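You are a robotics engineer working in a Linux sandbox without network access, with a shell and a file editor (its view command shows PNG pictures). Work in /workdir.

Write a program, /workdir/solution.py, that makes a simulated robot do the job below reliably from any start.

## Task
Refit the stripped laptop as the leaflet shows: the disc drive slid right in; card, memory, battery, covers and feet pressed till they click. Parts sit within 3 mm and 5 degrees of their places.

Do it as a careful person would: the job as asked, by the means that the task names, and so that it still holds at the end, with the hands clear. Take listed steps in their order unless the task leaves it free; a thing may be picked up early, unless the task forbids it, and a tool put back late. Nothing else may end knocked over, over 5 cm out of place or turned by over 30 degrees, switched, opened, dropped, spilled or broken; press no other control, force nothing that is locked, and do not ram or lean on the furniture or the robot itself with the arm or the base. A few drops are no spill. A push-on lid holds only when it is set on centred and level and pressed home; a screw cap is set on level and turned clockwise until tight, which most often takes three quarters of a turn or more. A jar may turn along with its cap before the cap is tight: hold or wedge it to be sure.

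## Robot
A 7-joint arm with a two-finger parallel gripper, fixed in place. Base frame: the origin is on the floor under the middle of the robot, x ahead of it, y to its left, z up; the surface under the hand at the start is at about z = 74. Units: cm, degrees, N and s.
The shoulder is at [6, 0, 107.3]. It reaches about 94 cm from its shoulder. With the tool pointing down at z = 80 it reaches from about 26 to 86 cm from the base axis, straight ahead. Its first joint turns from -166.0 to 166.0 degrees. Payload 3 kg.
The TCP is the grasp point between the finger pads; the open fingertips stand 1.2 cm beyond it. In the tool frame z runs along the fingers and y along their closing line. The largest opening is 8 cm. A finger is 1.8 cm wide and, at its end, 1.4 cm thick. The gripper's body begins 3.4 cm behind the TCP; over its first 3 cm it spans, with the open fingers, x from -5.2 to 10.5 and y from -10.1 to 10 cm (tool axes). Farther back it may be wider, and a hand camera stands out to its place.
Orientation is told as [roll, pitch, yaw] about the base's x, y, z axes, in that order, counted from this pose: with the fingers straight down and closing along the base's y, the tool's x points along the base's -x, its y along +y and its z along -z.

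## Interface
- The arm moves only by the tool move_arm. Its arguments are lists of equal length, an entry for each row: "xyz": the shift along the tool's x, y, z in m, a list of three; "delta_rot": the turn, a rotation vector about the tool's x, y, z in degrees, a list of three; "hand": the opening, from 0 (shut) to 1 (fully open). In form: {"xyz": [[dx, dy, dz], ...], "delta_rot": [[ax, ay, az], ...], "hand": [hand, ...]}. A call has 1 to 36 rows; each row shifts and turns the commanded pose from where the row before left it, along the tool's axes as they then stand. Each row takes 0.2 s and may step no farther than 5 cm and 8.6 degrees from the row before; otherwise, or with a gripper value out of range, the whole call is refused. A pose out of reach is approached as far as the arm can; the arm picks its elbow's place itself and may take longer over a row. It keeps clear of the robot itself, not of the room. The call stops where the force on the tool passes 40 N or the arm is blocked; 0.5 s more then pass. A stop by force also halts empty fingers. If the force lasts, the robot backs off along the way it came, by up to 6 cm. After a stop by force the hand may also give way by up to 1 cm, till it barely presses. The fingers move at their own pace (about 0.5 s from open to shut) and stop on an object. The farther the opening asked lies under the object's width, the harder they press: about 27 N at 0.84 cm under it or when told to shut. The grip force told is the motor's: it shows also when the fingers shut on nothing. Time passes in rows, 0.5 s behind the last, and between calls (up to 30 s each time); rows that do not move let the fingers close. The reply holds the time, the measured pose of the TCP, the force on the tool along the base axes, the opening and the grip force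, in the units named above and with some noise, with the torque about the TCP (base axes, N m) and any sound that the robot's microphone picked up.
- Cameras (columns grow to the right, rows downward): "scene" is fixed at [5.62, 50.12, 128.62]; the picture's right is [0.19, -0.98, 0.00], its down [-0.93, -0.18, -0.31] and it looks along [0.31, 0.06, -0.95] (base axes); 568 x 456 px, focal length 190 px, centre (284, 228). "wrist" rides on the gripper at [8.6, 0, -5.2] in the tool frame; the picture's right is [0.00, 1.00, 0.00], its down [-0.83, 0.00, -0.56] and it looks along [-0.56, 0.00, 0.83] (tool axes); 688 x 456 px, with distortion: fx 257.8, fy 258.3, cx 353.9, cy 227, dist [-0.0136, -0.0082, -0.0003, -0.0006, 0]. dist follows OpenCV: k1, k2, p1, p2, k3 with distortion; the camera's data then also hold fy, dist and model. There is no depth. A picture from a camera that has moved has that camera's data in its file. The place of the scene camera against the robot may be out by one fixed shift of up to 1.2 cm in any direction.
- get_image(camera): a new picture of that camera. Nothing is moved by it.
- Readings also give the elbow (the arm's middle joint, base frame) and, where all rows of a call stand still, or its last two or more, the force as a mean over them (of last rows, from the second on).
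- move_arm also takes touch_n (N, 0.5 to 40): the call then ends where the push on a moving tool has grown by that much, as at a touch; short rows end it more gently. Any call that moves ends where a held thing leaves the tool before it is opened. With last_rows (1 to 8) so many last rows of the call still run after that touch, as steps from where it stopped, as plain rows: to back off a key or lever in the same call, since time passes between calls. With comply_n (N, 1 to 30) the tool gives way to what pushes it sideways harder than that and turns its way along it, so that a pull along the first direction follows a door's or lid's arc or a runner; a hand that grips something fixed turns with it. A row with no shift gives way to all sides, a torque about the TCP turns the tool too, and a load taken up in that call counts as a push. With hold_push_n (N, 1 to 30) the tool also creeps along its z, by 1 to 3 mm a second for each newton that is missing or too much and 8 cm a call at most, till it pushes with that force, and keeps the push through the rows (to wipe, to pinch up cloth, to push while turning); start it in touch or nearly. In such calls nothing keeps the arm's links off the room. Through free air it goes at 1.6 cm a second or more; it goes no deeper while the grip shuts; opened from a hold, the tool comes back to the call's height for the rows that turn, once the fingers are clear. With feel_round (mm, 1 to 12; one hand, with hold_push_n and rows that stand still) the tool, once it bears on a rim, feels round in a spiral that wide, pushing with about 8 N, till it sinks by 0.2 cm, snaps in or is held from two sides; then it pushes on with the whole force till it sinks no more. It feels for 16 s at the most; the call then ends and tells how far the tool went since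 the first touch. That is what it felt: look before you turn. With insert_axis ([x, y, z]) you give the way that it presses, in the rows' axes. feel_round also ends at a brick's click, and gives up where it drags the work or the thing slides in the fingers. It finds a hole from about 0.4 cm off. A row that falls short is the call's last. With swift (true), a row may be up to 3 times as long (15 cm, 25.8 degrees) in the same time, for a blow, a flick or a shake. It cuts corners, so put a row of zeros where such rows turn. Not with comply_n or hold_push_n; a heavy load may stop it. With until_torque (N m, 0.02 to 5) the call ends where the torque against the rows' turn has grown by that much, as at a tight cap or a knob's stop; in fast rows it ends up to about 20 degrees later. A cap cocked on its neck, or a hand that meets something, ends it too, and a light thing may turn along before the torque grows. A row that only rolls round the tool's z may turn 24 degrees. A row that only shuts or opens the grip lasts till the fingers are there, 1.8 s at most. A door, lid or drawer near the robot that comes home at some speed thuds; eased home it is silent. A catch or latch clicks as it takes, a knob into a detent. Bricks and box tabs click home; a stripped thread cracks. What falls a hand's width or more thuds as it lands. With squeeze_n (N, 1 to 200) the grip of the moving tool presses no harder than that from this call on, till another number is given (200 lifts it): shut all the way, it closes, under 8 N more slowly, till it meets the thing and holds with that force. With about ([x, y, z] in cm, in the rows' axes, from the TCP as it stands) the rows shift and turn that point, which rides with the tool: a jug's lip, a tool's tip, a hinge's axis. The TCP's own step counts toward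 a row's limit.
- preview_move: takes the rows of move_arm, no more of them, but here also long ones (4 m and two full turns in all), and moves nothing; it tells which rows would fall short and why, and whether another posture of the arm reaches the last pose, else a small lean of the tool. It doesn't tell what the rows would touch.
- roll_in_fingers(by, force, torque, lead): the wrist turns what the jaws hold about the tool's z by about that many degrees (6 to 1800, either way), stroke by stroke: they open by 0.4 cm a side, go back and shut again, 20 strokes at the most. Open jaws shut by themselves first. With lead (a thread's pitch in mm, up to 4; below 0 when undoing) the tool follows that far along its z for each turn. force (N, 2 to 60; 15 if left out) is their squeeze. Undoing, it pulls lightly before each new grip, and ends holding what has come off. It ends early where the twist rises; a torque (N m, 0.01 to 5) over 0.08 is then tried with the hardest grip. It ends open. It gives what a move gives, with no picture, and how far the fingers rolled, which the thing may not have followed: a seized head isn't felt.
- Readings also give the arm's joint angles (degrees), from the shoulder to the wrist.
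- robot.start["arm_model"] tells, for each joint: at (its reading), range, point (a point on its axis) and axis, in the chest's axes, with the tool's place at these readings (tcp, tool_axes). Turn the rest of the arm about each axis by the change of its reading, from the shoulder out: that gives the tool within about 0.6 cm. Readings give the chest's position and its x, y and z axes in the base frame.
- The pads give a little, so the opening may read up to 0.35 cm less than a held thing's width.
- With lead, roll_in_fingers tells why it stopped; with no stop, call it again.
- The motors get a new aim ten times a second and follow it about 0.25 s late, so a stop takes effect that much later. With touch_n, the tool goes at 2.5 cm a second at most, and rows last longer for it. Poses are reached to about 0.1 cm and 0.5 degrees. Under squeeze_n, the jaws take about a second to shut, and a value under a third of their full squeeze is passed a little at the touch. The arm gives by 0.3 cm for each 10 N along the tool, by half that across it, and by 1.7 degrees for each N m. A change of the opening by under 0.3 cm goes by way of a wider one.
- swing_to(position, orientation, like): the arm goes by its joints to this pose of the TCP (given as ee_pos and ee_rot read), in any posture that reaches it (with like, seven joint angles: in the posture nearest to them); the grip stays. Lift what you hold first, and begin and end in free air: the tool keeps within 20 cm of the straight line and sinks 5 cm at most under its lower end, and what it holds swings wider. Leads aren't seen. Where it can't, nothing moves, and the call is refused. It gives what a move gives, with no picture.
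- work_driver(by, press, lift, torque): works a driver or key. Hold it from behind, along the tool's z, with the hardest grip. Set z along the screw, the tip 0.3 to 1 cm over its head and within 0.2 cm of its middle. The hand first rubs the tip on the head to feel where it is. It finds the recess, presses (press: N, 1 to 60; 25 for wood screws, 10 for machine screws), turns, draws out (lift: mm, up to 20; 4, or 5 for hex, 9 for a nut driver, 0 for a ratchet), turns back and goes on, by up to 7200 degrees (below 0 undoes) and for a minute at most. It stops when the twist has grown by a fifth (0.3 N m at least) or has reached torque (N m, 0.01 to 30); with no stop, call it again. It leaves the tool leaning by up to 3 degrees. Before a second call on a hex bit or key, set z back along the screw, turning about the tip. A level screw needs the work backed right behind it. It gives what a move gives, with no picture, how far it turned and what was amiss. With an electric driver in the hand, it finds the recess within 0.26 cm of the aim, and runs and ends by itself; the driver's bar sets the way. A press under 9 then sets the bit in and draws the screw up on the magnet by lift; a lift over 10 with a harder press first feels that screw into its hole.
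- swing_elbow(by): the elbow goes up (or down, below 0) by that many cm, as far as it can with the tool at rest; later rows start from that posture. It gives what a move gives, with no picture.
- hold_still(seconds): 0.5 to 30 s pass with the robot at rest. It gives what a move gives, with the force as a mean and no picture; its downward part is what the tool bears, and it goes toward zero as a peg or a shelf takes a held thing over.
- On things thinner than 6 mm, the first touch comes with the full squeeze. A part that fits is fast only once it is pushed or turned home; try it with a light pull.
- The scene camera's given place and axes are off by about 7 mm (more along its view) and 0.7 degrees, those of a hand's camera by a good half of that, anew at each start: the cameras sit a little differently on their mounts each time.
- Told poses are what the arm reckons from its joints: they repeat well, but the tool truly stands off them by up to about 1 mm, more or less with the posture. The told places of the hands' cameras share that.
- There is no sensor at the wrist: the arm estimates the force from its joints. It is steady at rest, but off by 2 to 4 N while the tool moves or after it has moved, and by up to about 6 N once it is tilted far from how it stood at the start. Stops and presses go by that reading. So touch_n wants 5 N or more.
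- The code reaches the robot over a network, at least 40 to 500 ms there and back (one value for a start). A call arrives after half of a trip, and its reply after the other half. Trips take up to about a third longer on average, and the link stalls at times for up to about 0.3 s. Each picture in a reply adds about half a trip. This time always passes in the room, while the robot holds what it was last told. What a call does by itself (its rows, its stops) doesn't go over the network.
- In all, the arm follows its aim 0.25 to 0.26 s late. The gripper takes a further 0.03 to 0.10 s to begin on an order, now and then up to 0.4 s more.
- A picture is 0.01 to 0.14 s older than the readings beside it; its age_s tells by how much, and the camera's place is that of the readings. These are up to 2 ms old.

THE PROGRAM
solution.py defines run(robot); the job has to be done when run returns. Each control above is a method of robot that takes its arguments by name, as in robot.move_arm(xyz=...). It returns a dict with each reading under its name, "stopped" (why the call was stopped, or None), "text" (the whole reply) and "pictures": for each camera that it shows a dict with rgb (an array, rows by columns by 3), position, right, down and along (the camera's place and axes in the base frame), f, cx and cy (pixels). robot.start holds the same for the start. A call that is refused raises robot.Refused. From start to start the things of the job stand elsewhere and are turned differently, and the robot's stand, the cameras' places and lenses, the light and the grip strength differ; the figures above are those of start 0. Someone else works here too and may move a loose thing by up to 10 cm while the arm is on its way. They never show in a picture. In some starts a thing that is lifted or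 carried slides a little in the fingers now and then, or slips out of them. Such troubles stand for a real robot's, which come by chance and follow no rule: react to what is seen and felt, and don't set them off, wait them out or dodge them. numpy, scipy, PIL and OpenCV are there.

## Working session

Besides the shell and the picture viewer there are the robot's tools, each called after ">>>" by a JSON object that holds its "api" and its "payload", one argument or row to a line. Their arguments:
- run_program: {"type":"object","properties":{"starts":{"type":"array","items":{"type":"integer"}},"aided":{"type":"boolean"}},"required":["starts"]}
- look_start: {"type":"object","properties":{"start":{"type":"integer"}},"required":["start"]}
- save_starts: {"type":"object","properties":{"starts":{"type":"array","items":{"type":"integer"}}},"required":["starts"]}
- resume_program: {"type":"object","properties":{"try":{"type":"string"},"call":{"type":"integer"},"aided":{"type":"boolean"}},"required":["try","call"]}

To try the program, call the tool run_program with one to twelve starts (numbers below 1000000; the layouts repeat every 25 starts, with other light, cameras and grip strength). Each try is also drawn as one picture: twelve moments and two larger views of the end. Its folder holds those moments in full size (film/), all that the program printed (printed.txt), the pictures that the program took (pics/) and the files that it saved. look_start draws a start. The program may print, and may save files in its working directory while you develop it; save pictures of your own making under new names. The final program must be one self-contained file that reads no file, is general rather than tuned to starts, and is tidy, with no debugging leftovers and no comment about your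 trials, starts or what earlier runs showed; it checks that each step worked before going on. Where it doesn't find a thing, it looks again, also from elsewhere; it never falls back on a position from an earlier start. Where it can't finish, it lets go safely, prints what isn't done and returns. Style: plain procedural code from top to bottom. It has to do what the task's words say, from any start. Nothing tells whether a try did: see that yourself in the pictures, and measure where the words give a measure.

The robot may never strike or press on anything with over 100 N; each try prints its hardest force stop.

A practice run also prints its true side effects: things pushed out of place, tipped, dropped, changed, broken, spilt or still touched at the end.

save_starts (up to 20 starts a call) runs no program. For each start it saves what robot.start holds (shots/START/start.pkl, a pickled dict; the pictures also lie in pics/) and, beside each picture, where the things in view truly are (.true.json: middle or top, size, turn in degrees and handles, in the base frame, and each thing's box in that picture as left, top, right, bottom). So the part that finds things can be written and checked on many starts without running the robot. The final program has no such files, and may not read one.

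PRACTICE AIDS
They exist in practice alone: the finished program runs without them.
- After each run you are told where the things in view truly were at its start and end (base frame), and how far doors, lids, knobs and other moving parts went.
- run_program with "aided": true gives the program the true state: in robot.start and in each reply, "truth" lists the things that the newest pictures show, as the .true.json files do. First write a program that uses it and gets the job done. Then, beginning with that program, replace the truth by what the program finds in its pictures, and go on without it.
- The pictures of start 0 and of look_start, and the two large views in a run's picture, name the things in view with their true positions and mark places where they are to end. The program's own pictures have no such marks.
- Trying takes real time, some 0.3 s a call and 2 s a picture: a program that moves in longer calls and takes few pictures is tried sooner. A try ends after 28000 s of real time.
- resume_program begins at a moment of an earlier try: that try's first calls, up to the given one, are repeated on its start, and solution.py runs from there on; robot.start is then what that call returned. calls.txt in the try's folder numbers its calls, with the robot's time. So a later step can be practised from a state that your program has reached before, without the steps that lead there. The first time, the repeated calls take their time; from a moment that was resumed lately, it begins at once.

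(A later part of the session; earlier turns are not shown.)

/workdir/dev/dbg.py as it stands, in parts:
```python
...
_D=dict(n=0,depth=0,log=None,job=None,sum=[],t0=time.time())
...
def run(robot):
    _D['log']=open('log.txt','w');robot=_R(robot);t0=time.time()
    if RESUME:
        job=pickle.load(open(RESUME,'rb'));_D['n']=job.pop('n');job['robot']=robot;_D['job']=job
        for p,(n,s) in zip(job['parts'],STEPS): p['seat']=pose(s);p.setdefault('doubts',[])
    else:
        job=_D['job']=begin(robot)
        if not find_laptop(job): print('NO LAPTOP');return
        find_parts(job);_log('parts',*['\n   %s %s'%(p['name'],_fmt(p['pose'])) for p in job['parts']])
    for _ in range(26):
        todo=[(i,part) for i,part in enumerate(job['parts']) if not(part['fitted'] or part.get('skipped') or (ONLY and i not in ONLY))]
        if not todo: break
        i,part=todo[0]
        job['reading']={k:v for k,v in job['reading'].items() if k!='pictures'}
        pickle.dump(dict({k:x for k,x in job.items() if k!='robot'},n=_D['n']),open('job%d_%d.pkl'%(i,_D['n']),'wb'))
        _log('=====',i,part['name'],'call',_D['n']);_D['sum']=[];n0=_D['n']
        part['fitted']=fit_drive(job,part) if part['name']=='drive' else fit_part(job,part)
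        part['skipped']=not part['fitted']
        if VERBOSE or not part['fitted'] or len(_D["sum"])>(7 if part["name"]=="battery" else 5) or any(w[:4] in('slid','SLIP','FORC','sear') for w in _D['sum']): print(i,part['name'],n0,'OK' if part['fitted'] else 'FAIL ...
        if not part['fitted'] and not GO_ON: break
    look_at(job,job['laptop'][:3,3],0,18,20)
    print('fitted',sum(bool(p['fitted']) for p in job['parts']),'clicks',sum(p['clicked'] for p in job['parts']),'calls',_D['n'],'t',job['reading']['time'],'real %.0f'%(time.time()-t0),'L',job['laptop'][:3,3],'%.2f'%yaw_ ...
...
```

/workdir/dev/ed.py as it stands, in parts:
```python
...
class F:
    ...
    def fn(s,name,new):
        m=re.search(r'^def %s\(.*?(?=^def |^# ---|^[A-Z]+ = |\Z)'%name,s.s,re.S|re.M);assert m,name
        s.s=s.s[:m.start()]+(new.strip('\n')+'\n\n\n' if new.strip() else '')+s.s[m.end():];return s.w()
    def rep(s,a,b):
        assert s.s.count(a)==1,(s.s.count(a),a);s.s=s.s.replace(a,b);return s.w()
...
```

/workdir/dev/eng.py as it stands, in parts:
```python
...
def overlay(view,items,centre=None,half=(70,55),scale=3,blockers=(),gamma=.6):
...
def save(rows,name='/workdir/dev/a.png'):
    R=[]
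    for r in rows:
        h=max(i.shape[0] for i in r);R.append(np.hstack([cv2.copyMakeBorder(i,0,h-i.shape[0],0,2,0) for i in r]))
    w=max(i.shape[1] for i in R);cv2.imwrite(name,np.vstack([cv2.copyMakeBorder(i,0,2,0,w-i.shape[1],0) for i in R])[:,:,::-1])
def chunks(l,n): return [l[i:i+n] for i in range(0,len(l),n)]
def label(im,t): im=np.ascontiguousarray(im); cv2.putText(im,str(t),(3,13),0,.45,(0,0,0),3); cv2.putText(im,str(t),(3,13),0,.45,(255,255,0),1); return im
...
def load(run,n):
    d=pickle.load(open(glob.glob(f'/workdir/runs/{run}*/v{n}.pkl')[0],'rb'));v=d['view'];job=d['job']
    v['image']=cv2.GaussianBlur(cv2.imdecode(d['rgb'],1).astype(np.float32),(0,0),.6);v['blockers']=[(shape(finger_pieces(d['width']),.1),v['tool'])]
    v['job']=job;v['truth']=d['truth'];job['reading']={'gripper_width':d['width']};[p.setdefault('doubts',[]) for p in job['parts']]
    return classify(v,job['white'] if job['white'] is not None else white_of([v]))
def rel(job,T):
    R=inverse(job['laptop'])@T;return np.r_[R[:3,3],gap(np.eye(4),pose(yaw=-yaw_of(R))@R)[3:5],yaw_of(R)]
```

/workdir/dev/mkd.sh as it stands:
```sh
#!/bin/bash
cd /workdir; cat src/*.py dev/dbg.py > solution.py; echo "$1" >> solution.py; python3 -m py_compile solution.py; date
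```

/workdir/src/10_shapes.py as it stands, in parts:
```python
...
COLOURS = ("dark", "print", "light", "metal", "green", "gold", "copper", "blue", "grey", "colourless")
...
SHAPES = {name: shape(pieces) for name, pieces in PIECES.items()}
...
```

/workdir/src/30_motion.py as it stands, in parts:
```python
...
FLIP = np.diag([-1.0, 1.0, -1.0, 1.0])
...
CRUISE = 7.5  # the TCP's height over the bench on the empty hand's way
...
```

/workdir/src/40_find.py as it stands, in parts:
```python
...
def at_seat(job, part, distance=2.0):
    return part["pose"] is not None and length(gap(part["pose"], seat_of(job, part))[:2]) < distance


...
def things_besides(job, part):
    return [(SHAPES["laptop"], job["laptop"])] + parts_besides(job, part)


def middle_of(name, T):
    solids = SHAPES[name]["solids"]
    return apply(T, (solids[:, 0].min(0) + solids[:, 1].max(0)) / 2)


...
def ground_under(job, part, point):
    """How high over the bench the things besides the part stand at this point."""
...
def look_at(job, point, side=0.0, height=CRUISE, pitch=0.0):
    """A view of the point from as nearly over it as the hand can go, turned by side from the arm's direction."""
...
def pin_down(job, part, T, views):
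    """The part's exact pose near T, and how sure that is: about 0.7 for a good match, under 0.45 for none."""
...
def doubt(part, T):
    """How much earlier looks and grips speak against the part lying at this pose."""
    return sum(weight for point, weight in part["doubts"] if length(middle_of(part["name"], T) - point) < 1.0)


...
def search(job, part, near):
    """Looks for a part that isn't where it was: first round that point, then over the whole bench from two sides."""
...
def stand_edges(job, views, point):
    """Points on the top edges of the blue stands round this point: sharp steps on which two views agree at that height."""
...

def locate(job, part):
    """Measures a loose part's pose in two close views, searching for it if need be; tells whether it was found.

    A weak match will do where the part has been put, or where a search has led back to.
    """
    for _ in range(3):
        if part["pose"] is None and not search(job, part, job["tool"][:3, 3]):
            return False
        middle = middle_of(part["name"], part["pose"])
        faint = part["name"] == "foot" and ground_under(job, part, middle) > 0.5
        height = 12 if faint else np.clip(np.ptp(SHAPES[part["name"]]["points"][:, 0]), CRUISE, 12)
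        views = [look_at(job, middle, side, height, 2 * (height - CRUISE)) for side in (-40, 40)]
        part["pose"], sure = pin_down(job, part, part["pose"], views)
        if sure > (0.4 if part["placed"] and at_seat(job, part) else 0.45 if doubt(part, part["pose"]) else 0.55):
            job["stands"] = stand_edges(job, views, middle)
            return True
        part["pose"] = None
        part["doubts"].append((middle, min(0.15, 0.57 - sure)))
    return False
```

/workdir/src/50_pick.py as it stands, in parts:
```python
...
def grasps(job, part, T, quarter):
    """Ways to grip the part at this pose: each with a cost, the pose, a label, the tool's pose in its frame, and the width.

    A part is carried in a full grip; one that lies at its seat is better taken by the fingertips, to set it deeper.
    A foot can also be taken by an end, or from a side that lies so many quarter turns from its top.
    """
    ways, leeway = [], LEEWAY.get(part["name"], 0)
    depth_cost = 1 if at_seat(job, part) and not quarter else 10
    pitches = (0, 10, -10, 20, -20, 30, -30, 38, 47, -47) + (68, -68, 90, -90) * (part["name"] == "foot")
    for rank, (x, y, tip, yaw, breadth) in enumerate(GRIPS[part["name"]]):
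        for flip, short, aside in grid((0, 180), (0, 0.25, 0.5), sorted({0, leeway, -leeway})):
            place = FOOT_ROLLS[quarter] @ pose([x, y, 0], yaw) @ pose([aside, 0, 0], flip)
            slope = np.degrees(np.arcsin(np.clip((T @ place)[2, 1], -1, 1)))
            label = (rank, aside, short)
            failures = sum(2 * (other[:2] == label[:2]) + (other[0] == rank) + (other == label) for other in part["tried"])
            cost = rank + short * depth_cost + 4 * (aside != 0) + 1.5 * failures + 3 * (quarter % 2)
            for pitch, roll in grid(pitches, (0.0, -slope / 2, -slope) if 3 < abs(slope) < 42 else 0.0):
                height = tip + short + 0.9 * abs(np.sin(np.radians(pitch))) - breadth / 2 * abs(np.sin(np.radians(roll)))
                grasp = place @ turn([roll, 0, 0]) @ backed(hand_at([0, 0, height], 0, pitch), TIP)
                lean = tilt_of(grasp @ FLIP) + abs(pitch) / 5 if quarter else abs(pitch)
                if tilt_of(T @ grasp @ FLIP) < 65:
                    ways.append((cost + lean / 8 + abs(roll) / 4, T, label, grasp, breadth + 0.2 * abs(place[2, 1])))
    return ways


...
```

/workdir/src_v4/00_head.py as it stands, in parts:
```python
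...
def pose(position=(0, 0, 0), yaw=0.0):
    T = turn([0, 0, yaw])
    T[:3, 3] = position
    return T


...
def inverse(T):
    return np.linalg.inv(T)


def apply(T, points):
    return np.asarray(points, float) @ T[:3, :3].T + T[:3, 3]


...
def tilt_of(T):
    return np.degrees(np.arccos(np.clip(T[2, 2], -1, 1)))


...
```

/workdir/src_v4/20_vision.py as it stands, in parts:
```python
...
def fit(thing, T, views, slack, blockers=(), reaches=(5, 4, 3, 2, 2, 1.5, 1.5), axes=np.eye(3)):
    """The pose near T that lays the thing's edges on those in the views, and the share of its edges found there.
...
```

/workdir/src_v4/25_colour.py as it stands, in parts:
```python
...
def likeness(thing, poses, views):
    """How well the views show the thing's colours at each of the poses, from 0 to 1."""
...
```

```bash
cd /workdir && cat dev/eng.py dev/mont.py; cat src/20_vision.py src/25_colour.py
```

```text
import glob,pickle,os,sys,time
for f in sorted(glob.glob('/workdir/src/*.py')): exec(compile(open(f).read(),f,'exec'),globals())
np.set_printoptions(suppress=True,linewidth=200,precision=2)
def views21():
    out={}
    for n,v in pickle.load(open('/workdir/dev/views21.pkl','rb')).items():
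        K=v['K'];w=make_view(dict(rgb=v['rgb'],f=K[0,0],fy=K[1,1],cx=K[0,2],cy=K[1,2],dist=v['dist'],position=v['C'],right=v['R'][:,0],down=v['R'][:,1],along=v['R'][:,2]))
        c0=pose(v['C0']);c0[:3,:3]=v['R0'];w['tool']=c0@inverse(M0);w['blockers']=[(shape(finger_pieces(8)),w['tool'])];out[n]=w
    return out
M0=pose([8.6,0,-5.2]);a=np.radians(34.25);M0[:3,:3]=np.array([[0,1,0],[-np.cos(a),0,-np.sin(a)],[-np.sin(a),0,np.cos(a)]]).T
def overlay(view,items,centre=None,half=(70,55),scale=3,blockers=(),gamma=.6):
    H,W=view['image'].shape[:2]
    c=np.array([W//2,H//2]) if centre is None else project(view,np.array(centre,float)).round().astype(int)
    if centre is None: half=(W//2-1,H//2-1)
    c=np.clip(c,0,[W-1,H-1])
    im=cv2.getRectSubPix((255*(view['image']/255)**gamma).astype(np.uint8),(2*half[0]+1,2*half[1]+1),(int(c[0]),int(c[1])))
    im=cv2.resize(im,None,fx=scale,fy=scale,interpolation=cv2.INTER_CUBIC if scale>1 else cv2.INTER_AREA)
    for k,(th,T) in enumerate(items):
        P=apply(T,th['points']);P=P[in_sight(view,P,list(items)+list(blockers))]
        for u in (project(view,P)-c+half+.5)*scale:
            x,y=int(round(u[0])),int(round(u[1]))
            if x>0 and y>0: im[y-1:y+1,x-1:x+1]=[(255,0,0),(255,0,255),(0,255,255)][min(k,2)]
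    return im[::-1,::-1].copy()
def save(rows,name='/workdir/dev/a.png'):
    R=[]
    for r in rows:
        h=max(i.shape[0] for i in r);R.append(np.hstack([cv2.copyMakeBorder(i,0,h-i.shape[0],0,2,0) for i in r]))
    w=max(i.shape[1] for i in R);cv2.imwrite(name,np.vstack([cv2.copyMakeBorder(i,0,2,0,w-i.shape[1],0) for i in R])[:,:,::-1])
def chunks(l,n): return [l[i:i+n] for i in range(0,len(l),n)]
def label(im,t): im=np.ascontiguousarray(im); cv2.putText(im,str(t),(3,13),0,.45,(0,0,0),3); cv2.putText(im,str(t),(3,13),0,.45,(255,255,0),1); return im
if os.path.exists('/workdir/dev/a.png'): os.remove('/workdir/dev/a.png')
def line_report(name,thing,pieces,obs,thr=0.025):
    E=[p for p in pieces if p[0]=='edge'];rows={}
    for v,T,bl in obs:
        P,g,o,c,seen=match_edges(v,thing,T,bl,3)
        for l,gi,oi,ci in zip(thing['lines'][seen],g@T[:3,:3],o,c): rows.setdefault(l,[]).append((*gi,oi,ci))
    for l,r in sorted(rows.items()):
        r=np.array(r);d=np.zeros(3)
        if r[:,4].sum()<12 and r[:,4].mean()>.3:continue
        for s in(4,3,2,1.5,1.5):
            w=trust(r[:,3]-r[:,:3]@d,r[:,4],s);d=np.linalg.solve((r[:,:3].T*w)@r[:,:3]+np.eye(3)*(100+w.sum()*3),(r[:,:3].T*w)@r[:,3])
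        sup=np.mean(r[:,4]*np.exp(-(r[:,3]-r[:,:3]@d)**2/1.5))
        if length(d)>thr and len(r)>10: print('  ',name,np.array(E[l][1]),np.array(E[l][2]),'d',d,'n',len(r),'sup %.2f'%sup)

exec(open('/workdir/dev/xlib.py').read())
def survey_of(path):
    S=pickle.load(open(path,'rb'))
    for v in S['views']: v['image']=v['image'].astype(np.float32);v['blockers']=[(shape(finger_pieces(8),.1),v['tool'])]
    T={}
    for tr in S['truth']:
        for t in tr or []: T[(t['name'],round(t['centre'][0]),round(t['centre'][1]))]=t
    S['things']=list(T.values());S['P']=truth_poses(S['things'])
    return S
def load(run,n):
    d=pickle.load(open(glob.glob(f'/workdir/runs/{run}*/v{n}.pkl')[0],'rb'));v=d['view'];job=d['job']
    v['image']=cv2.GaussianBlur(cv2.imdecode(d['rgb'],1).astype(np.float32),(0,0),.6);v['blockers']=[(shape(finger_pieces(d['width']),.1),v['tool'])]
    v['job']=job;v['truth']=d['truth'];job['reading']={'gripper_width':d['width']};[p.setdefault('doubts',[]) for p in job['parts']]
    return classify(v,job['white'] if job['white'] is not None else white_of([v]))
def rel(job,T):
    R=inverse(job['laptop'])@T;return np.r_[R[:3,3],gap(np.eye(4),pose(yaw=-yaw_of(R))@R)[3:5],yaw_of(R)]
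exec(open('/workdir/dev/eng.py').read())
import json
def mont(run,a,b,L,yaw,n=6,s=.4,skip=1):
    T=pose([*L,74],yaw);t=[]
    fs=sorted(glob.glob(f'/workdir/runs/{run}/pics/*_wrist.json'),key=lambda f:int(os.path.basename(f).split('_')[0]))
    for f in fs:
        k=int(os.path.basename(f).split('_')[0])
        if a<=k<=b:
            c=json.load(open(f));tool=camera_of(c)@inverse(M0);p=apply(inverse(T),tool[:3,3])
            t.append(label(cv2.resize(cv2.imread(f[:-4]+'png')[...,::-1],None,fx=s,fy=s,interpolation=cv2.INTER_AREA),'%d %s'%(k,p.round(1))))
    print(len(t));save(chunks(t[::skip][:42],n))
# ---------------------------------------------------------------- fitting shapes to the edges in pictures

def camera_of(picture):
    left, _, right = np.linalg.svd(np.array([picture["right"], picture["down"], picture["along"]]).T)
    T = pose(picture["position"])
    T[:3, :3] = left @ right
    return T


def make_view(picture):
    lens = (picture["f"], picture.get("fy", picture["f"]), picture["cx"], picture["cy"])
    return {"image": cv2.GaussianBlur(np.asarray(picture["rgb"], np.float32), (0, 0), 0.6), "lens": lens,
            "dist": np.asarray(picture.get("dist", np.zeros(5)), float), "camera": camera_of(picture), "blockers": []}


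def project(view, points):
    local = (points - view["camera"][:3, 3]) @ view["camera"][:3, :3]
    depth = np.maximum(local[..., 2], 0.01)
    x, y = local[..., 0] / depth, local[..., 1] / depth
    (fx, fy, cx, cy), (k1, k2, p1, p2, k3) = view["lens"], view["dist"]
    r = np.minimum(x * x + y * y, 4.0)
    xc, yc = np.clip(x, -2, 2), np.clip(y, -2, 2)
    scale = 1 + r * (k1 + r * (k2 + r * k3))
    return np.stack([fx * (x * scale + 2 * p1 * xc * yc + p2 * (r + 2 * xc * xc)) + cx,
                     fy * (y * scale + 2 * p2 * xc * yc + p1 * (r + 2 * yc * yc)) + cy], -1)


def sample(image, pixels):
    pixels = np.clip(pixels, -5, 2000).astype(np.float32)
    return cv2.remap(image, pixels[..., 0], pixels[..., 1], cv2.INTER_LINEAR, borderMode=cv2.BORDER_REPLICATE)


def in_sight(view, points, blockers):
    """Which points lie in the picture with no box of the blockers, pairs of shape and pose, before them."""
    pixels = project(view, points)
    seen = np.all((pixels > 4) & (pixels < np.array(view["image"].shape[1::-1]) - 5), axis=-1)
    for blocker, T in list(blockers) + view["blockers"]:
        eye = apply(inverse(T), view["camera"][:3, 3])
        rays = apply(inverse(T), points[seen]) - eye + 1e-9
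        clear = np.ones(len(rays), bool)
        for low, high in blocker["solids"]:
            a, b = (low + 0.012 - eye) / rays, (high - 0.012 - eye) / rays
            enter, leave = np.minimum(a, b).max(1), np.maximum(a, b).min(1)
            clear &= (enter >= leave) | (enter > 1) | (leave < 0)
        seen[seen] = clear
    return seen


def match_edges(view, thing, T, blockers, reach):
    """For each edge point in sight: how far off the picture's edge is (px), how clear it is, and px per cm of shift."""
    points = apply(T, thing["points"])
    seen = in_sight(view, points, [(thing, T)] + list(blockers))
    points = points[seen]
    if not len(points):
        return points, points, np.zeros(0), np.zeros(0), seen
    pixels = project(view, points)
    slopes = np.stack([project(view, points + 0.01 * axis) - pixels for axis in np.eye(3)], -1) * 100
    along = np.einsum("nij,nj->ni", slopes, thing["tangents"][seen] @ T[:3, :3].T)
    along /= np.linalg.norm(along, axis=1, keepdims=True) + 1e-9
    across = along[:, ::-1] * [1, -1]
    steps = np.arange(-np.ceil(reach) - 1.5, np.ceil(reach) + 1.6, 0.5)
    probes = pixels[:, None] + steps[:, None] * across[:, None]
    profile = sum(sample(view["image"], probes + k * along[:, None]) for k in (-3, -1.5, 0, 1.5, 3)) / 5
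    strength = np.linalg.norm(profile[:, 3:] - profile[:, :-3], axis=2)
    before, peak, after = strength[:, :-2], strength[:, 1:-1], strength[:, 2:]
    offsets = steps[2:-3] + 0.25 + 0.25 * np.clip((after - before) / np.maximum(2 * peak - before - after, 1e-6), -1, 1)
    contrast = peak / (4 + 0.06 * profile.mean((1, 2)))[:, None] * ((peak >= before) & (peak > after))
    best = np.arange(len(points)), np.argmax(np.sqrt(contrast) * np.exp(-(offsets / reach) ** 2), axis=1)
    clarity = contrast[best] ** 3 / (1 + contrast[best] ** 3)
    return points, np.einsum("ni,nij->nj", across, slopes), offsets[best], clarity, seen


def trust(offsets, clarity, reach):
    return clarity / (1 + (offsets / (0.35 * reach)) ** 2) ** 2


def fit(thing, T, views, slack, blockers=(), reaches=(5, 4, 3, 2, 2, 1.5, 1.5), axes=np.eye(3)):
    """The pose near T that lays the thing's edges on those in the views, and the share of its edges found there.

    slack tells how far T may be off: three shifts and three turns along the given axes.
    """
    basis = np.kron(np.eye(2), axes)
    prior = basis @ np.diag(1 / np.square(slack)) @ basis.T
    guess, support = T, 0.0
    for reach in reaches:
        matches = [match_edges(view, thing, T, blockers, reach)[:4] for view in views]
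        points, slopes, offsets, clarity = (np.concatenate(column) for column in zip(*matches))
        if len(points) < 8:
            return guess, 0.0
        rows = np.c_[slopes, np.radians(np.cross(points - T[:3, 3], slopes))]
        weighted = rows.T * trust(offsets, clarity, reach)
        T = moved(T, np.linalg.solve(weighted @ rows + prior, weighted @ offsets + prior @ gap(T, guess)))
        support = float(np.mean(clarity * np.exp(-offsets ** 2 / 1.5)))
    return T, support


# ---------------------------------------------------------------- finding shapes by their colours

def within(values, low, high, soft):
    return np.clip(np.minimum(values - low, high - values) / soft + 0.5, 0, 1)


def white_of(views):
    """The colour of the pale grey surfaces that fill much of the views."""
    pixels = np.concatenate([view["image"][::4, ::4].reshape(-1, 3) for view in views])
    pixels = pixels[pixels.min(1) > 0.7 * pixels.max(1)]
    low, high = np.percentile(pixels.sum(1), [72, 94])
    return np.median(pixels[(pixels.sum(1) >= low) & (pixels.sum(1) <= high)], axis=0)


def unblocked(view, blockers):
    """A mask of the pixels that no box of the blockers covers."""
    mask = np.ones(view["image"].shape[:2], np.uint8)
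    for blocker, T in blockers:
        for low, high in blocker["solids"]:
            points = apply(T, grid(*[np.linspace(a, b, 2 + int((b - a) / 3)) for a, b in zip(low, high)]))
            points = points[apply(inverse(view["camera"]), points)[:, 2] > 0.5]
            if len(points):
                cv2.fillConvexPoly(mask, cv2.convexHull(project(view, points).astype(np.int32)), 0)
    return cv2.erode(mask, np.ones((5, 5)), borderValue=0)


def without(views, blockers):
    """The views with what the blockers cover blanked out of their colour maps."""
    return [dict(view, colours=view["colours"] * unblocked(view, blockers)[..., None]) for view in views]


def dents(layer, span):
    """How deep each pixel lies in a hollow that is short in all directions: under one and a half spans."""
    small, closings = cv2.resize(layer, None, fx=0.5, fy=0.5, interpolation=cv2.INTER_AREA), []
    half = span * 3 // 8
    for x, y in np.round(circle(0, 0, half)[:10]).astype(int).tolist():
        stroke = cv2.line(np.zeros((2 * half + 1,) * 2, np.uint8), (half - x, half - y), (half + x, half + y), 1)
        closings.append(cv2.morphologyEx(small, cv2.MORPH_CLOSE, stroke | stroke[::-1, ::-1]))
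    return cv2.resize(np.min(closings, axis=0) - small, layer.shape[::-1])


def classify(view, white):
    """Gives the view a map of how well each pixel suits each of the colours; its last layer tells what isn't hidden."""
    logs = np.log((view["image"] + 4) / (white + 4)).astype(np.float32)
    light, red, blue = logs.mean(2), logs[..., 0] - logs[..., 1], logs[..., 2] - logs[..., 1]
    span = int(3.8 * view["lens"][0] / max(8, view["camera"][2, 3] - BENCH)) | 1
    pen = np.ones((span // 8 + 2 | 1,) * 2)
    blank = cv2.morphologyEx(light, cv2.MORPH_OPEN, pen)
    ground = cv2.morphologyEx(cv2.blur(light, (3, 3)), cv2.MORPH_OPEN, np.ones((span, span)))
    strokes = cv2.dilate(within(light - blank, 0.25, 9, 0.15) * within(ground, -9, -0.55, 0.2), pen)
    stands_out = np.max([within(cv2.blur(blue - 0.4 * red, (5, 5)), 0.027, 0.13, 0.025) * within(blank, -0.85, 9, 0.2),
                         within(dents(blank, span), 0.13, 9, 0.12),
                         within(dents(-blank, span), 0.12, 9, 0.12) * within(ground, -9, -0.8, 0.2)], axis=0)
    neutral = within(red, -0.13, 0.14, 0.08) * within(blue, -0.13, 0.14, 0.08)
    layers = [neutral * within(light, -9, -0.72, 0.3),
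              neutral * (0.15 + 0.85 * strokes),
              within(red, -0.1, 0.14, 0.08) * within(blue, -0.24, 0.12, 0.08) * within(light, -0.42, 9, 0.3),
              neutral * within(light, -0.85, 9, 0.3),
              within(red, -9, -0.13, 0.12) * within(blue, -9, -0.08, 0.12),
              within(red, -0.08, 0.32, 0.12) * within(blue, -9, -0.27, 0.12),
              within(red, 0.22, 9, 0.14) * within(blue, -0.6, -0.02, 0.12),
              within(red, -9, -0.13, 0.1) * within(blue, 0.11, 9, 0.08),
              neutral * within(light, -1.7, 0.1, 0.15) * stands_out * (1 - strokes),
              neutral,
              np.ones_like(light)]
    view["colours"] = (np.stack(layers, -1) * 255).astype(np.uint8) * unblocked(view, view["blockers"])[..., None]
    return view


def in_clutter(thing):
    """The shape as it is sought on other things, where one of several colours need not stand out from its surroundings."""
    return dict(thing, spots=[(*thing["spots"][0][:2], 0.06 if len(thing["spots"]) > 2 else 0.7)] + thing["spots"][1:])


def layers_at(view, points, layers):
    """The colour maps at these points, weighted by how steeply the view looks down on them."""
    rays = view["camera"][:3, 3] - points
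    steepness = (rays[..., 2] / np.linalg.norm(rays, axis=-1)).astype(np.float32) ** 6
    x, y = np.moveaxis(np.clip(project(view, points) + 0.5, 0, np.array(view["image"].shape[1::-1]) - 1).astype(int), -1, 0)
    return view["colours"][y[..., None], x[..., None], layers] * steepness[..., None]


def blend(thing, shares):
    """One score from the share of each group of spots that shows its colour: the first must not, all others must."""
    shares = [1 - shares[0]] + list(shares[1:])
    return np.exp(sum(weight * np.log(0.03 + np.clip(share, 0, 0.97)) for share, (_, _, weight) in zip(shares, thing["spots"])))


def likeness(thing, poses, views):
    """How well the views show the thing's colours at each of the poses, from 0 to 1."""
    spots = np.concatenate([points for points, _, _ in thing["spots"]])
    layers = np.array([(colour, -1) for points, colour, _ in thing["spots"] for _ in points])
    spots = spots @ poses[:, :3, :3].transpose(0, 2, 1) + poses[:, None, :3, 3]
    total = sum(layers_at(view, spots, layers) for view in views) + [0.003, 0.01]
    groups = np.split(total[..., 0] / total[..., 1], np.cumsum([len(group[0]) for group in thing["spots"]])[:-1], axis=1)
    return blend(thing, [group.mean(1) for group in groups])


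def chart(views, frame, bounds, cell):
    """The colour maps of the views, laid together on the level plane of the frame."""
    x, y = np.meshgrid(np.arange(bounds[0], bounds[1], cell), np.arange(bounds[2], bounds[3], cell))
    points = apply(frame, np.stack([x, y, 0 * x], -1))
    total = sum(layers_at(view, points, np.arange(len(COLOURS) + 1)) for view in views)
    layers = total / (total[..., -1:] + 0.001)
    return {"layers": layers.astype(np.float32), "points": points, "cell": cell, "yaw": yaw_of(frame)}


def candidates(thing, plan, count):
    """The places on a chart, best first, that look most like the thing from above, each with its score."""
    rim = thing["spots"][0][0]
    reach = np.linalg.norm(rim[:, :2], axis=1).max()
    half = int(reach / plan["cell"]) + 2
    layers = [cv2.GaussianBlur(plan["layers"][..., colour], (0, 0), 0.7) for _, colour, _ in thing["spots"]]
    layers[0] += 0.3 * (1 - plan["layers"][..., -1])
    best, best_yaw = np.zeros((2,) + layers[0].shape)
    for yaw in range(0, 360, 15 if reach < 6 else 5):
        shares = []
        for (points, _, _), layer in zip(thing["spots"], layers):
            x, y = np.round(apply(pose(yaw=yaw), points)[:, :2] / plan["cell"] + half).astype(int).T
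            kernel = np.zeros((2 * half + 1, 2 * half + 1), np.float32)
            np.add.at(kernel, (y, x), 1 / len(points))
            shares.append(cv2.filter2D(layer, -1, kernel))
        score = blend(thing, shares)
        best, best_yaw = np.maximum(score, best), np.where(score > best, yaw, best_yaw)
    found = []
    for _ in range(count):
        y, x = np.unravel_index(np.argmax(best), best.shape)
        found.append((best[y, x], pose(plan["points"][y, x] - [0, 0, rim[0, 2]], plan["yaw"] + best_yaw[y, x])))
        cv2.circle(best, (int(x), int(y)), int(max(2.5, 0.6 * reach) / plan["cell"]), -1.0, -1)
    return found


def colour_fit(thing, T, views, spread):
    """The pose at which the views best show the thing's colours, by a random search that narrows from the spread."""
    chance = np.random.default_rng(0)
    middle, scatter = np.zeros(6), np.diag(np.square(spread))
    for count in (500, 250, 250, 150, 150, 150):
        steps = chance.multivariate_normal(middle, scatter, count)
        poses = np.tile(T, (count, 1, 1))
        poses[:, :3, :3] = Rotation.from_rotvec(steps[:, 3:], degrees=True).as_matrix() @ T[:3, :3]
        poses[:, :3, 3] += steps[:, :3]
        scores = likeness(thing, poses, views) - 0.002 * np.square(steps / spread).sum(1)
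        best = steps[np.argsort(-scores)[:count // 10]]
        middle, scatter = best.mean(0), 1.2 * np.cov(best.T) + 0.1 * scatter
    return moved(T, middle)


def slide(thing, T, views, spread, blockers):
    """The pose, shifted on the level by up to spread, at which most of the thing's edges show contrast; and their share."""
    ticks = np.linspace(-spread, spread, 2 * int(spread / 0.12) + 1)
    shifts = np.stack(np.meshgrid(ticks, ticks, 0), -1).reshape(-1, 1, 3)
    total, count = np.zeros(len(shifts)), 10
    for view in views:
        points = apply(T, thing["points"])
        seen = in_sight(view, points, [(thing, T)] + list(blockers))
        if seen.any():
            points, tangents = points[seen], thing["tangents"][seen] @ T[:3, :3].T
            along = project(view, points + 0.01 * tangents) - project(view, points)
            across = 1.5 * along[:, ::-1] * [1, -1] / (np.linalg.norm(along, axis=1, keepdims=True) + 1e-9)
            pixels = project(view, points + shifts)
            one, other = sample(view["image"], pixels + across), sample(view["image"], pixels - across)
            contrast = np.square(one - other).sum(2) / (8 + 0.06 * (one + other).mean(2)) ** 2
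            total, count = total + (contrast / (1 + contrast)).sum(1), count + len(points)
    return pose(shifts[np.argmax(total), 0]) @ T, total.max() / count


def best_fit(thing, guesses, views, slack, blockers=()):
    """The best edge fit from any of the guesses: its pose, its support, and the likeness of its colours."""
    guesses = sorted((slide(thing, T, views, slack[0], blockers) for T in guesses), key=lambda guess: -guess[1])
    fits = [fit(thing, T, views, slack, blockers, reaches=(6, 5, 4, 3, 2, 1.5)) for T, _ in guesses[:6]]
    colours = likeness(thing, np.array([T for T, _ in fits]), views)
    best = int(np.argmax([support for _, support in fits] + colours))
    return *fit(thing, fits[best][0], views, slack, blockers, reaches=(3, 2, 1.5, 1.5)), colours[best]
```

```bash
cd /workdir && cat > /tmp/a.py <<'E'
exec(open('/workdir/dev/eng.py').read())
t=[]
for n in (726,729,733,736,740,743):
    v=load('047_start500',n);job=v['job']
    T=job['laptop']@pose([-19.02,8.4,0.05],-165)
    t.append(label(overlay(v,[],middle_of('foot',T),(60,50),3),n))
    print(n,apply(inverse(job['laptop']),v['camera'][:3,3]))
save(chunks(t,3))
E
python3 /tmp/a.py; awk '/===== 12/{p=1} p' runs/047_start500/log.txt | grep -E "^  pin|-> search|-> locate" | cut -c1-120 | head -60
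```

```text
726 [-16.63  -4.01  20.97]
729 [-11.19   0.61  20.95]
733 [-19.27  -0.14  12.9 ]
736 [-10.64   6.72  12.86]
740 [-18.74   2.15  20.92]
743 [-13.08   6.58  20.95]
  pin foot ([ 41.84 -17.61  -0.19  -0.16   0.06 163.55],0.61) (v666,v669)
-> locate True
  pin foot ([-26.99  -8.29   2.22  90.18   0.23   1.15],0.59) (v700,v703)
-> locate True
  -> search True
  pin foot ([ -19.03    8.36    0.11   -0.05   -0.13 -164.96],0.42) (v733,v736)
  -> search True
  pin foot ([ -10.    -20.62    0.23    0.39    0.04 -179.87],0.15) (v747,v750)
  -> search True
  pin foot ([ -18.85    7.12    1.35   -0.04   -0.02 -165.52],0.29) (v813,v816)
-> locate False
  -> search True
  pin foot ([-24.31 -21.25   0.8  -89.99   0.    90.15],0.24) (v880,v883)
  -> search True
  pin foot ([ -19.02    8.4     0.02   -0.17   -0.14 -166.5 ],0.37) (v946,v949)
  -> search True
  pin foot ([-17.71  -9.42   2.95   0.35   0.01  90.35],0.32) (v959,v962)
-> locate False
  -> search True
  pin foot ([ 11.52   0.65   4.4    0.12  89.97 141.52],0.17) (v971,v974)
  -> search True
  pin foot ([-24.73 -21.     1.98 -89.98   0.11  90.73],0.24) (v1037,v1040)
  -> search True
  pin foot ([ -19.07    7.1     1.37   -0.13    0.08 -172.21],0.31) (v1103,v1106)
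-> locate False
  -> search True
  pin foot ([ -14.65  -12.5     2.27   90.     -0.05 -155.04],0.21) (v1166,v1169)
  -> search True
  pin foot ([ -18.79    7.61    2.13   90.02   -0.01 -168.58],0.31) (v1229,v1232)
  -> search True
  pin foot ([ -0.99  -1.61   4.33  -0.25  90.06 107.68],0.16) (v1292,v1295)
-> locate False
  -> search True
  pin foot ([ -11.31   -8.02    3.07    0.22   -0.   -179.94],0.19) (v1356,v1359)
  -> search True
  pin foot ([-15.21   3.98   4.3  -89.93  -0.13  90.16],0.37) (v1420,v1423)
  -> search True
  pin foot ([   6.32    5.41    3.06    0.01    0.   -178.86],0.22) (v1481,v1484)
-> locate False
  -> search True
  pin foot ([49.61 14.1   0.1   0.04 -0.01 98.  ],0.16) (v1494,v1497)
  -> search False
-> locate False
  -> search True
  pin foot ([ 2.88  5.04  2.08 -0.04 90.06 90.06],0.38) (v1613,v1616)
  -> search True
  pin foot ([-17.55   7.03   2.54  -0.07  90.07  83.24],0.25) (v1677,v1680)
  -> search True
  pin foot ([-1.53  5.11  2.28 -0.23 89.98 88.66],0.32) (v1740,v1743)
-> locate False
  -> search True
  pin foot ([  1.55 -11.86   3.39  -0.2    0.03 178.26],0.18) (v1752,v1755)
  -> search True
  pin foot ([ 16.76  11.59  -0.03   0.01  -0.02 146.05],0.36) (v1813,v1816)
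  -> search True
  pin foot ([ 1.58  5.11  2.06  0.01 90.04 90.3 ],0.30) (v1875,v1878)
-> locate False
```

View /workdir/dev/a.png

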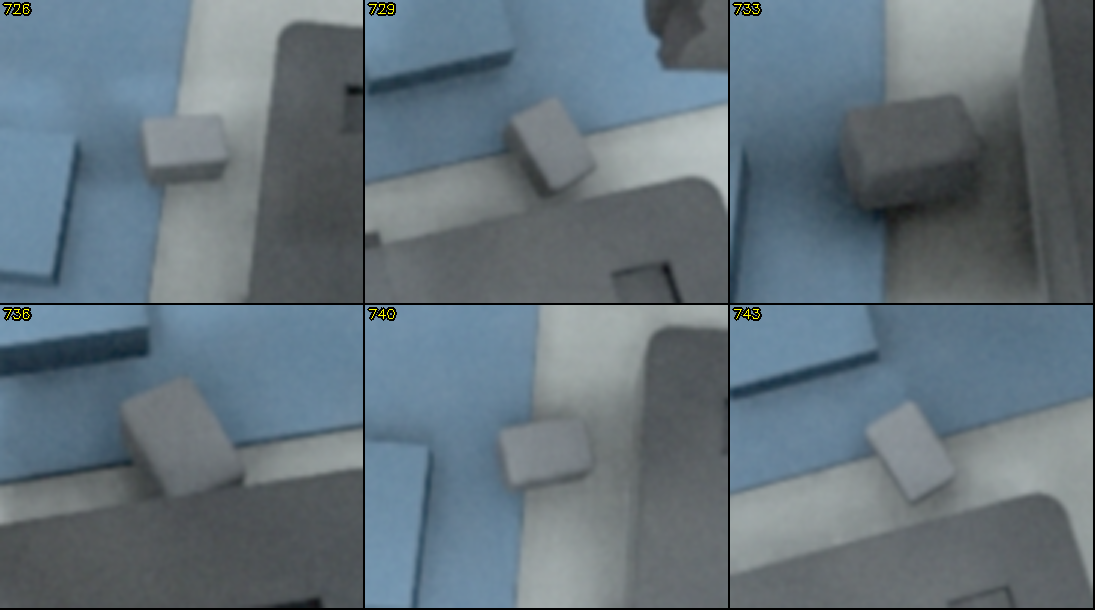

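```bash
cd /workdir && cat > /tmp/a.py <<'E'
exec(open('/workdir/dev/eng.py').read())
t=[]
for ns in ((726,729),(733,736),(740,743),(946,949)):
    V=[load('047_start500',n) for n in ns];job=V[0]['job'];part=job['parts'][12]
    T=job['laptop']@pose([-19.02,8.4,0.05],-165)
    f,s=fit(SHAPES['foot'],T,V,[.3,.3,.2,.5,.5,5],things_besides(job,part))
    print(ns,rel(job,f),s,likeness(SHAPES['foot'],f[None],V),[ (round(fit(SHAPES['foot'],f,[v],[.01]*6,things_besides(job,part))[1],2),likeness(SHAPES['foot'],f[None],[v])) for v in V])
    for v in V:
        w=dict(v,image=np.repeat(v['colours'][...,COLOURS.index('grey')][...,None],3,2).astype(np.float32))
        t.append(overlay(w,[],middle_of('foot',T),(60,50),2))
save(chunks(t,4))
E
python3 /tmp/a.py; sed -n 1,75p src/10_shapes.py; sed -n 185,231p src/10_shapes.py
```

```text
(726, 729) [ -18.96    8.42    0.09    0.01   -0.08 -166.45] 0.5758920174347361 [0.61] [(0.61, array([0.68])), (0.54, array([0.55]))]
(733, 736) [ -19.06    8.45    0.02    0.04   -0.04 -165.49] 0.3677082776914454 [0.2] [(0.37, array([0.05])), (0.38, array([0.38]))]
(740, 743) [ -18.94    8.38    0.19    0.05    0.04 -164.41] 0.6123762896175473 [0.46] [(0.62, array([0.48])), (0.6, array([0.43]))]
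(946, 949) [ -19.05    8.46    0.02    0.03   -0.04 -164.32] 0.3672663909681668 [0.16] [(0.36, array([0.05])), (0.37, array([0.28]))]
# ---------------------------------------------------------------- shapes

COLOURS = ("dark", "print", "light", "metal", "green", "gold", "copper", "blue", "grey", "colourless")


def rectangle(x0, x1, y0, y1):
    return [(x0, y0), (x1, y0), (x1, y1), (x0, y1)]


def circle(x, y, radius):
    return [(x + radius * np.cos(a), y + radius * np.sin(a)) for a in np.arange(20) * np.pi / 10]


def line(*points):
    return [("edge", a, b) for a, b in zip(points, points[1:])]


def outline(corners, z):
    return line(*[(x, y, z) for x, y in corners + corners[:1]])


def paint(corners, z, colour):
    return [("face", corners, z, colour)] if colour else []


def patch(corners, z, colour):
    return outline(corners, z) + paint(corners, z, colour)


def solid(x0, x1, y0, y1, z0, z1):
    return [("solid", (min(x0, x1), min(y0, y1), z0), (max(x0, x1), max(y0, y1), z1))]


def box(x0, x1, y0, y1, z0, z1, colour):
    corners = rectangle(x0, x1, y0, y1)
    uprights = [("edge", (x, y, z0), (x, y, z1)) for x, y in corners if z1 - z0 > 0.7]
    return solid(x0, x1, y0, y1, z0, z1) + patch(corners, z1, colour) + outline(corners, z0) + uprights


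def colour_spots(faces):
    """Groups of spots, round a thing and then on each of its colours as seen from above: points, colour and weight."""
    corners = np.concatenate([face[0] for face in faces])
    rim = float(np.clip(0.12 * np.ptp(corners, axis=0).min(), 0.6, 2.0))
    low, scale = corners.min(0) - 2 * rim, 12 / rim
    labels = np.zeros(((corners.max(0) + 2 * rim - low) * scale).astype(int)[::-1], np.uint8)
    for number, face in enumerate(faces):
        cv2.fillPoly(labels, [np.round((face[0] - low) * scale).astype(np.int32)], number + 1)
    even = cv2.morphologyEx(labels, cv2.MORPH_GRADIENT, np.ones((3, 3))) == 0
    colours = np.array([-1] + [COLOURS.index(face[2]) for face in faces])[labels]
    heights = np.array([faces[0][1]] + [face[1] for face in faces])[labels]
    groups = []
    for colour in np.unique(colours):
        y, x = np.nonzero(even & (colours == colour) & (cv2.dilate(labels, np.ones((25, 25))) > 0))
        points = np.random.default_rng(0).permutation(np.c_[low + np.c_[x, y] / scale, heights[y, x]])
        groups.append((points[:int(np.clip(len(x) ** 0.5, 10, 48))], colour, len(x) ** 0.3))
    total = sum(weight for _, _, weight in groups[1:])
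    return [(groups[0][0], COLOURS.index(faces[0][2]), 0.7)] + [(p, c, weight / total) for p, c, weight in groups[1:]]


def shape(pieces, spacing=0.2):
    """Points along a thing's edges, the boxes that make its bulk, and spots of its colours."""
    points, tangents, lines = [], [], []
    for number, (_, a, b) in enumerate(p for p in pieces if p[0] == "edge"):
        along = np.subtract(b, a)
        count = max(1, int(min(length(along) / spacing, 8 + length(along) / spacing / 3)))
        points += [a + along * (i + 1) / (count + 1) for i in range(count)]
        tangents += [along / length(along)] * count
        lines += [number] * count
    faces = [p[1:] for p in pieces if p[0] == "face"]
    return {"points": np.array(points).reshape(-1, 3), "tangents": np.array(tangents).reshape(-1, 3),
            "lines": np.array(lines, int), "spots": colour_spots(faces) if faces else None,
            "solids": np.array([p[1:] for p in pieces if p[0] == "solid"], float).reshape(-1, 2, 3)}


def laptop_pieces():
    + patch(rectangle(-2.6, 3.2, -3.92, 3.92), 1.3, "light") + paint(rectangle(-2.4, 2.8, -3.6, 3.6), 1.3, "metal")
    + patch(rectangle(0.44, 1.66, -3.58, 3.58), 1.3, "gold"),
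    "vented cover": cover_pieces(3.65, True),
    "plain cover": cover_pieces(4.05, False),
    "battery": box(-10.15, 10.15, -2.3, 2.3, 0.05, 1.83, "dark") + paint(rectangle(-7.2, 0, -1.2, 1.4), 1.85, "print")
    + patch(rectangle(3.8, 6.2, -2.4, -1.5), 1.88, "light") + outline(rectangle(-7.18, -0.33, -1.3, -0.52), 1.88),
    "foot": paint(rectangle(-1.55, 1.55, -1.15, 1.15), 0.8, "grey") + box(-1.145, 1.145, -0.645, 0.645, 0.055, 1.545, None),
}
SHAPES = {name: shape(pieces) for name, pieces in PIECES.items()}

# The leaflet's steps: each part, and where its frame belongs in the laptop's.
STEPS = [("processor", (0.8, 1.2, 1.96)), ("fan", (11.4, 0.4, 1.7)), ("heat pipe", (0.8, 1.2, 1.7)),
         ("card", (6.3, -0.3, 2.2)), ("memory", (5.2, -7, 2.3)), ("memory", (0.6, -7, 2.3)),
         ("disk", (11.6, -7, 2.06)), ("drive", (-10.5, -3.6, 1.47)),
         ("vented cover", (6.6, 1.2, 2.97)), ("plain cover", (6.6, -7, 2.97)), ("battery", (0, 9.02, 1.38)),
         ("foot", (13.5, 8.8, 2.72)), ("foot", (-13.5, 8.8, 2.72))]

# Where a part can be gripped, best first: x, y, height of the fingertips for a full grip, yaw of the hand, width there.
GRIPS = {
    "processor": [(0, 0, -0.47, 0, 3.5), (0, 0, -0.47, 90, 3.5)],
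    "fan": [(0, 0, 0.12, 90, 4.8), (0, 0, 0.12, 0, 4.8)],
    "heat pipe": [(0.3, 0, 0.33, 0, 3.6), (0, -1.0, 0, 90, 5.7), (9.4, 2.6, 0.2, 0, 1.0), (12, 2.6, 0.2, 0, 1.0)],
    "card": [(0, 0, -0.46, 90, 2.7), (0, 0, -0.46, 0, 3.0)],
    "memory": [(0, 0, -0.48, 90, 3.0), (0, 0, -0.48, 0, 6.76)],
    "disk": [(0, 0, 0.05, 0, 5.4), (0, 0, 0.05, 90, 7.75)],
    "vented cover": [(0, 0, 0.27, 0, 1.4), (0, 0, 0.27, 90, 4.8)],
    "plain cover": [(0, 0, 0.27, 0, 1.4), (0, 0, 0.27, 90, 4.8)],
    "battery": [(0, 0, 0.93, 0, 4.75)],
    "foot": [(0, 0, 0.62, 0, 1.4), (0, 0, 0.62, 90, 2.4), (0, 0, 0.62, 45, 2.65), (0, 0, 0.62, -45, 2.65)],
}

# How far along its edges a part can also be gripped off its middle.
LEEWAY = {"processor": 1.3, "fan": 1.5, "card": 1.0, "memory": 1.4, "disk": 2.8, "battery": 2.0}

# The parts that click home.
CLICKS = ("card", "memory", "vented cover", "plain cover", "battery", "foot")

# A foot looks alike after each quarter turn about its length; on its side it feels wider, upside down it doesn't click.
FOOT_ROLLS = [turn([angle, 0, 0], [0, 0, 0.8]) for angle in (0, 90, 180, 270)]

# A place before the drive's bay, on the stand that leads to it, with room for the drive to turn.
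BEFORE_BAY = (-27.3, -9.0, 1.5)

# The turn about its upright that leaves a part looking and fitting the same.
TURNS = {"fan": 90, "vented cover": 180, "plain cover": 180, "foot": 180}
```

View /workdir/dev/a.png

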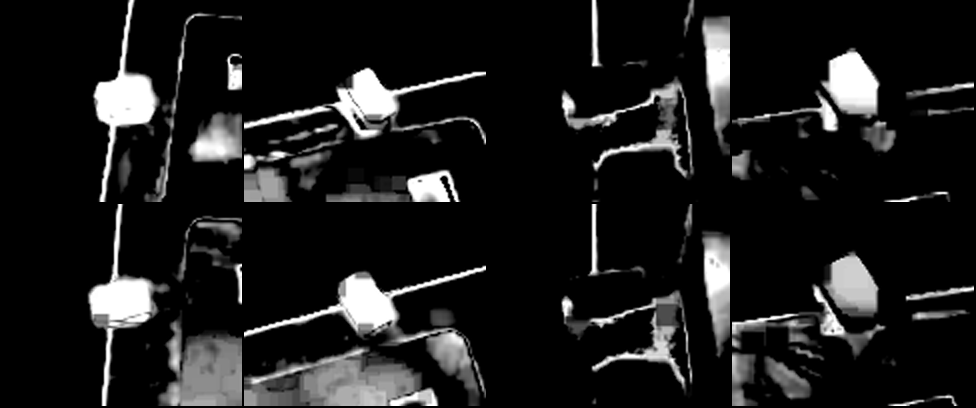

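```bash
cd /workdir && cat dev/ed.py && cat > /tmp/e.py <<'E'
exec(open('dev/ed.py').read())
F('40').fn('locate','''def locate(job, part):
    """Measures a loose part's pose in two close views, searching for it if need be; tells whether it was found.

    Where these are unclear, as in the hand's shadow, it looks again from higher up and from other sides. A weak match
    will do where the part has been put, or where a search has led back to.
    """
    for _ in range(3):
        if part["pose"] is None and not search(job, part, job["tool"][:3, 3]):
            return False
        guess, middle = part["pose"], middle_of(part["name"], part["pose"])
        faint = part["name"] == "foot" and ground_under(job, part, middle) > 0.5
        close = 12 if faint else np.clip(np.ptp(SHAPES[part["name"]]["points"][:, 0]), CRUISE, 12)
        for height, sides in ((close, (-40, 40)), (13, (60, -15))):
            views = [look_at(job, middle, side, height, 2 * (height - CRUISE)) for side in sides]
            part["pose"], sure = pin_down(job, part, guess, views)
            if sure > (0.4 if part["placed"] and at_seat(job, part) else 0.45 if doubt(part, part["pose"]) else 0.55):
                job["stands"] = stand_edges(job, views, middle)
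                return True
            if sure < 0.3:
                break
        part["pose"] = None
        part["doubts"].append((middle, min(0.15, 0.57 - sure)))
    return False
''')
F('50').rep("if tilt_of(T @ grasp @ FLIP) < 65:","if tilt_of(T @ grasp @ FLIP) < 65 and not (short and abs(pitch) > 50):")
E
python3 /tmp/e.py && python3 - <<'E'
import pickle
d=pickle.load(open('/workdir/runs/047_start500/v729.pkl','rb'));j=d['job'];j['n']=729;print(j.keys(),j['parts'][12]['pose'],j['hold'])
pickle.dump(j,open('/tmp/j500.pkl','wb'))
s=open('/workdir/dev/dbg.py').read()
s=s.replace("job['robot']=robot;_D['job']=job","job['robot']=robot;_D['job']=job;job.setdefault('reading',robot.start)")
open('/workdir/dev/dbg.py','w').write(s)
E
sed -n 722,731p runs/047_start500/calls.txt
dev/mkd.sh "LIMIT=1500;GO_ON=False;VERBOSE=True;RESUME='/tmp/j500.pkl'"
```

```text
import re
class F:
    def __init__(s,p): import glob; s.p=glob.glob('/workdir/src/%s*'%p)[0] if p[0].isdigit() else p; s.s=open(s.p).read()
    def fn(s,name,new):
        m=re.search(r'^def %s\(.*?(?=^def |^# ---|^[A-Z]+ = |\Z)'%name,s.s,re.S|re.M);assert m,name
        s.s=s.s[:m.start()]+(new.strip('\n')+'\n\n\n' if new.strip() else '')+s.s[m.end():];return s.w()
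    def rep(s,a,b):
        assert s.s.count(a)==1,(s.s.count(a),a);s.s=s.s.replace(a,b);return s.w()
    def w(s): open(s.p,'w').write(s.s);return s
dict_keys(['tool', 'aim', 'opening', 'chest', 'arm', 'held', 'hold', 'shoulder', 'told mount', 'mount', 'limits', 'white', 'laptop', 'leaflet', 'stands', 'parts', 'before bay', 'held width', 'held support', 'n']) None None
722 1072.4 s swing_to
723 1074.0 s swing_to
724 1075.8 s swing_to
725 1077.1 s move_arm
726 1077.3 s get_image
727 1079.5 s swing_to
728 1080.4 s move_arm
729 1080.6 s get_image
730 1085.2 s swing_to
731 1087.0 s swing_to
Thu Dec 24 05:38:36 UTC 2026
```

>>> {"api": "resume_program", "payload": {
  "try": "047_start500",
  "call": 728
}}

```text
start 500: the program ran to its end; ended at 1284 s after 134 calls; force stops 0; side effects: none; picture: runs/048_start500/film.png
truly, at the start (base frame, cm): laptop processor middle [29.7, 22.6, 75.5], turned -56.0 degrees; heat pipe middle [9.5, 80.6, 75.9], turned -45.0 degrees; laptop fan middle [34.5, 16.8, 75.8], turned -45.0 degrees; small solid-state disk middle [45.9, 18.7, 75.7], turned 45.0 degrees; slim disc drive middle [-4.0, 62.6, 76.2], turned -45.0 degrees; wireless card middle [40.7, 12.2, 75.3], turned -48.0 degrees; laptop memory stick middle [36.0, 29.2, 75.4], turned -57.0 degrees; laptop memory stick middle [40.8, 25.2, 75.4], turned -33.0 degrees; long battery pack middle [-15.9, 78.2, 75.2], turned 130.0 degrees; vented bay cover middle [5.2, 72.0, 75.8], turned -49.0 degrees; plain bay cover middle [51.4, 35.6, 75.8], turned -45.0 degrees; push-in foot middle [59.0, 57.1, 74.8], turned 179.0 degrees; push-in foot middle [37.5, 5.7, 74.7], turned -64.0 degrees
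truly, at the end (base frame, cm): slim disc drive middle [10.7, 52.6, 76.1], turned -45.0 degrees; long battery pack middle [27.2, 54.1, 76.3], turned -45.0 degrees; vented bay cover middle [26.2, 43.9, 77.5], turned -45.0 degrees; plain bay cover middle [20.4, 38.1, 77.5], turned -45.0 degrees; push-in foot middle [36.4, 44.3, 77.5], turned 134.0 degrees; push-in foot middle [17.5, 63.5, 77.5], turned -45.0 degrees; stripped laptop middle [20.7, 47.7, 75.6], turned -45.0 degrees; leaflet middle [42.2, 77.5, 87.3], turned -45.0 degrees
12 foot 729 OK sear grip put_:False set_ grip put_:False set_ sear grip snap put_
fitted 13 clicks 8 calls 863 t 1283.7 real 190 L [20.65 47.75 74.07] -45.52
```

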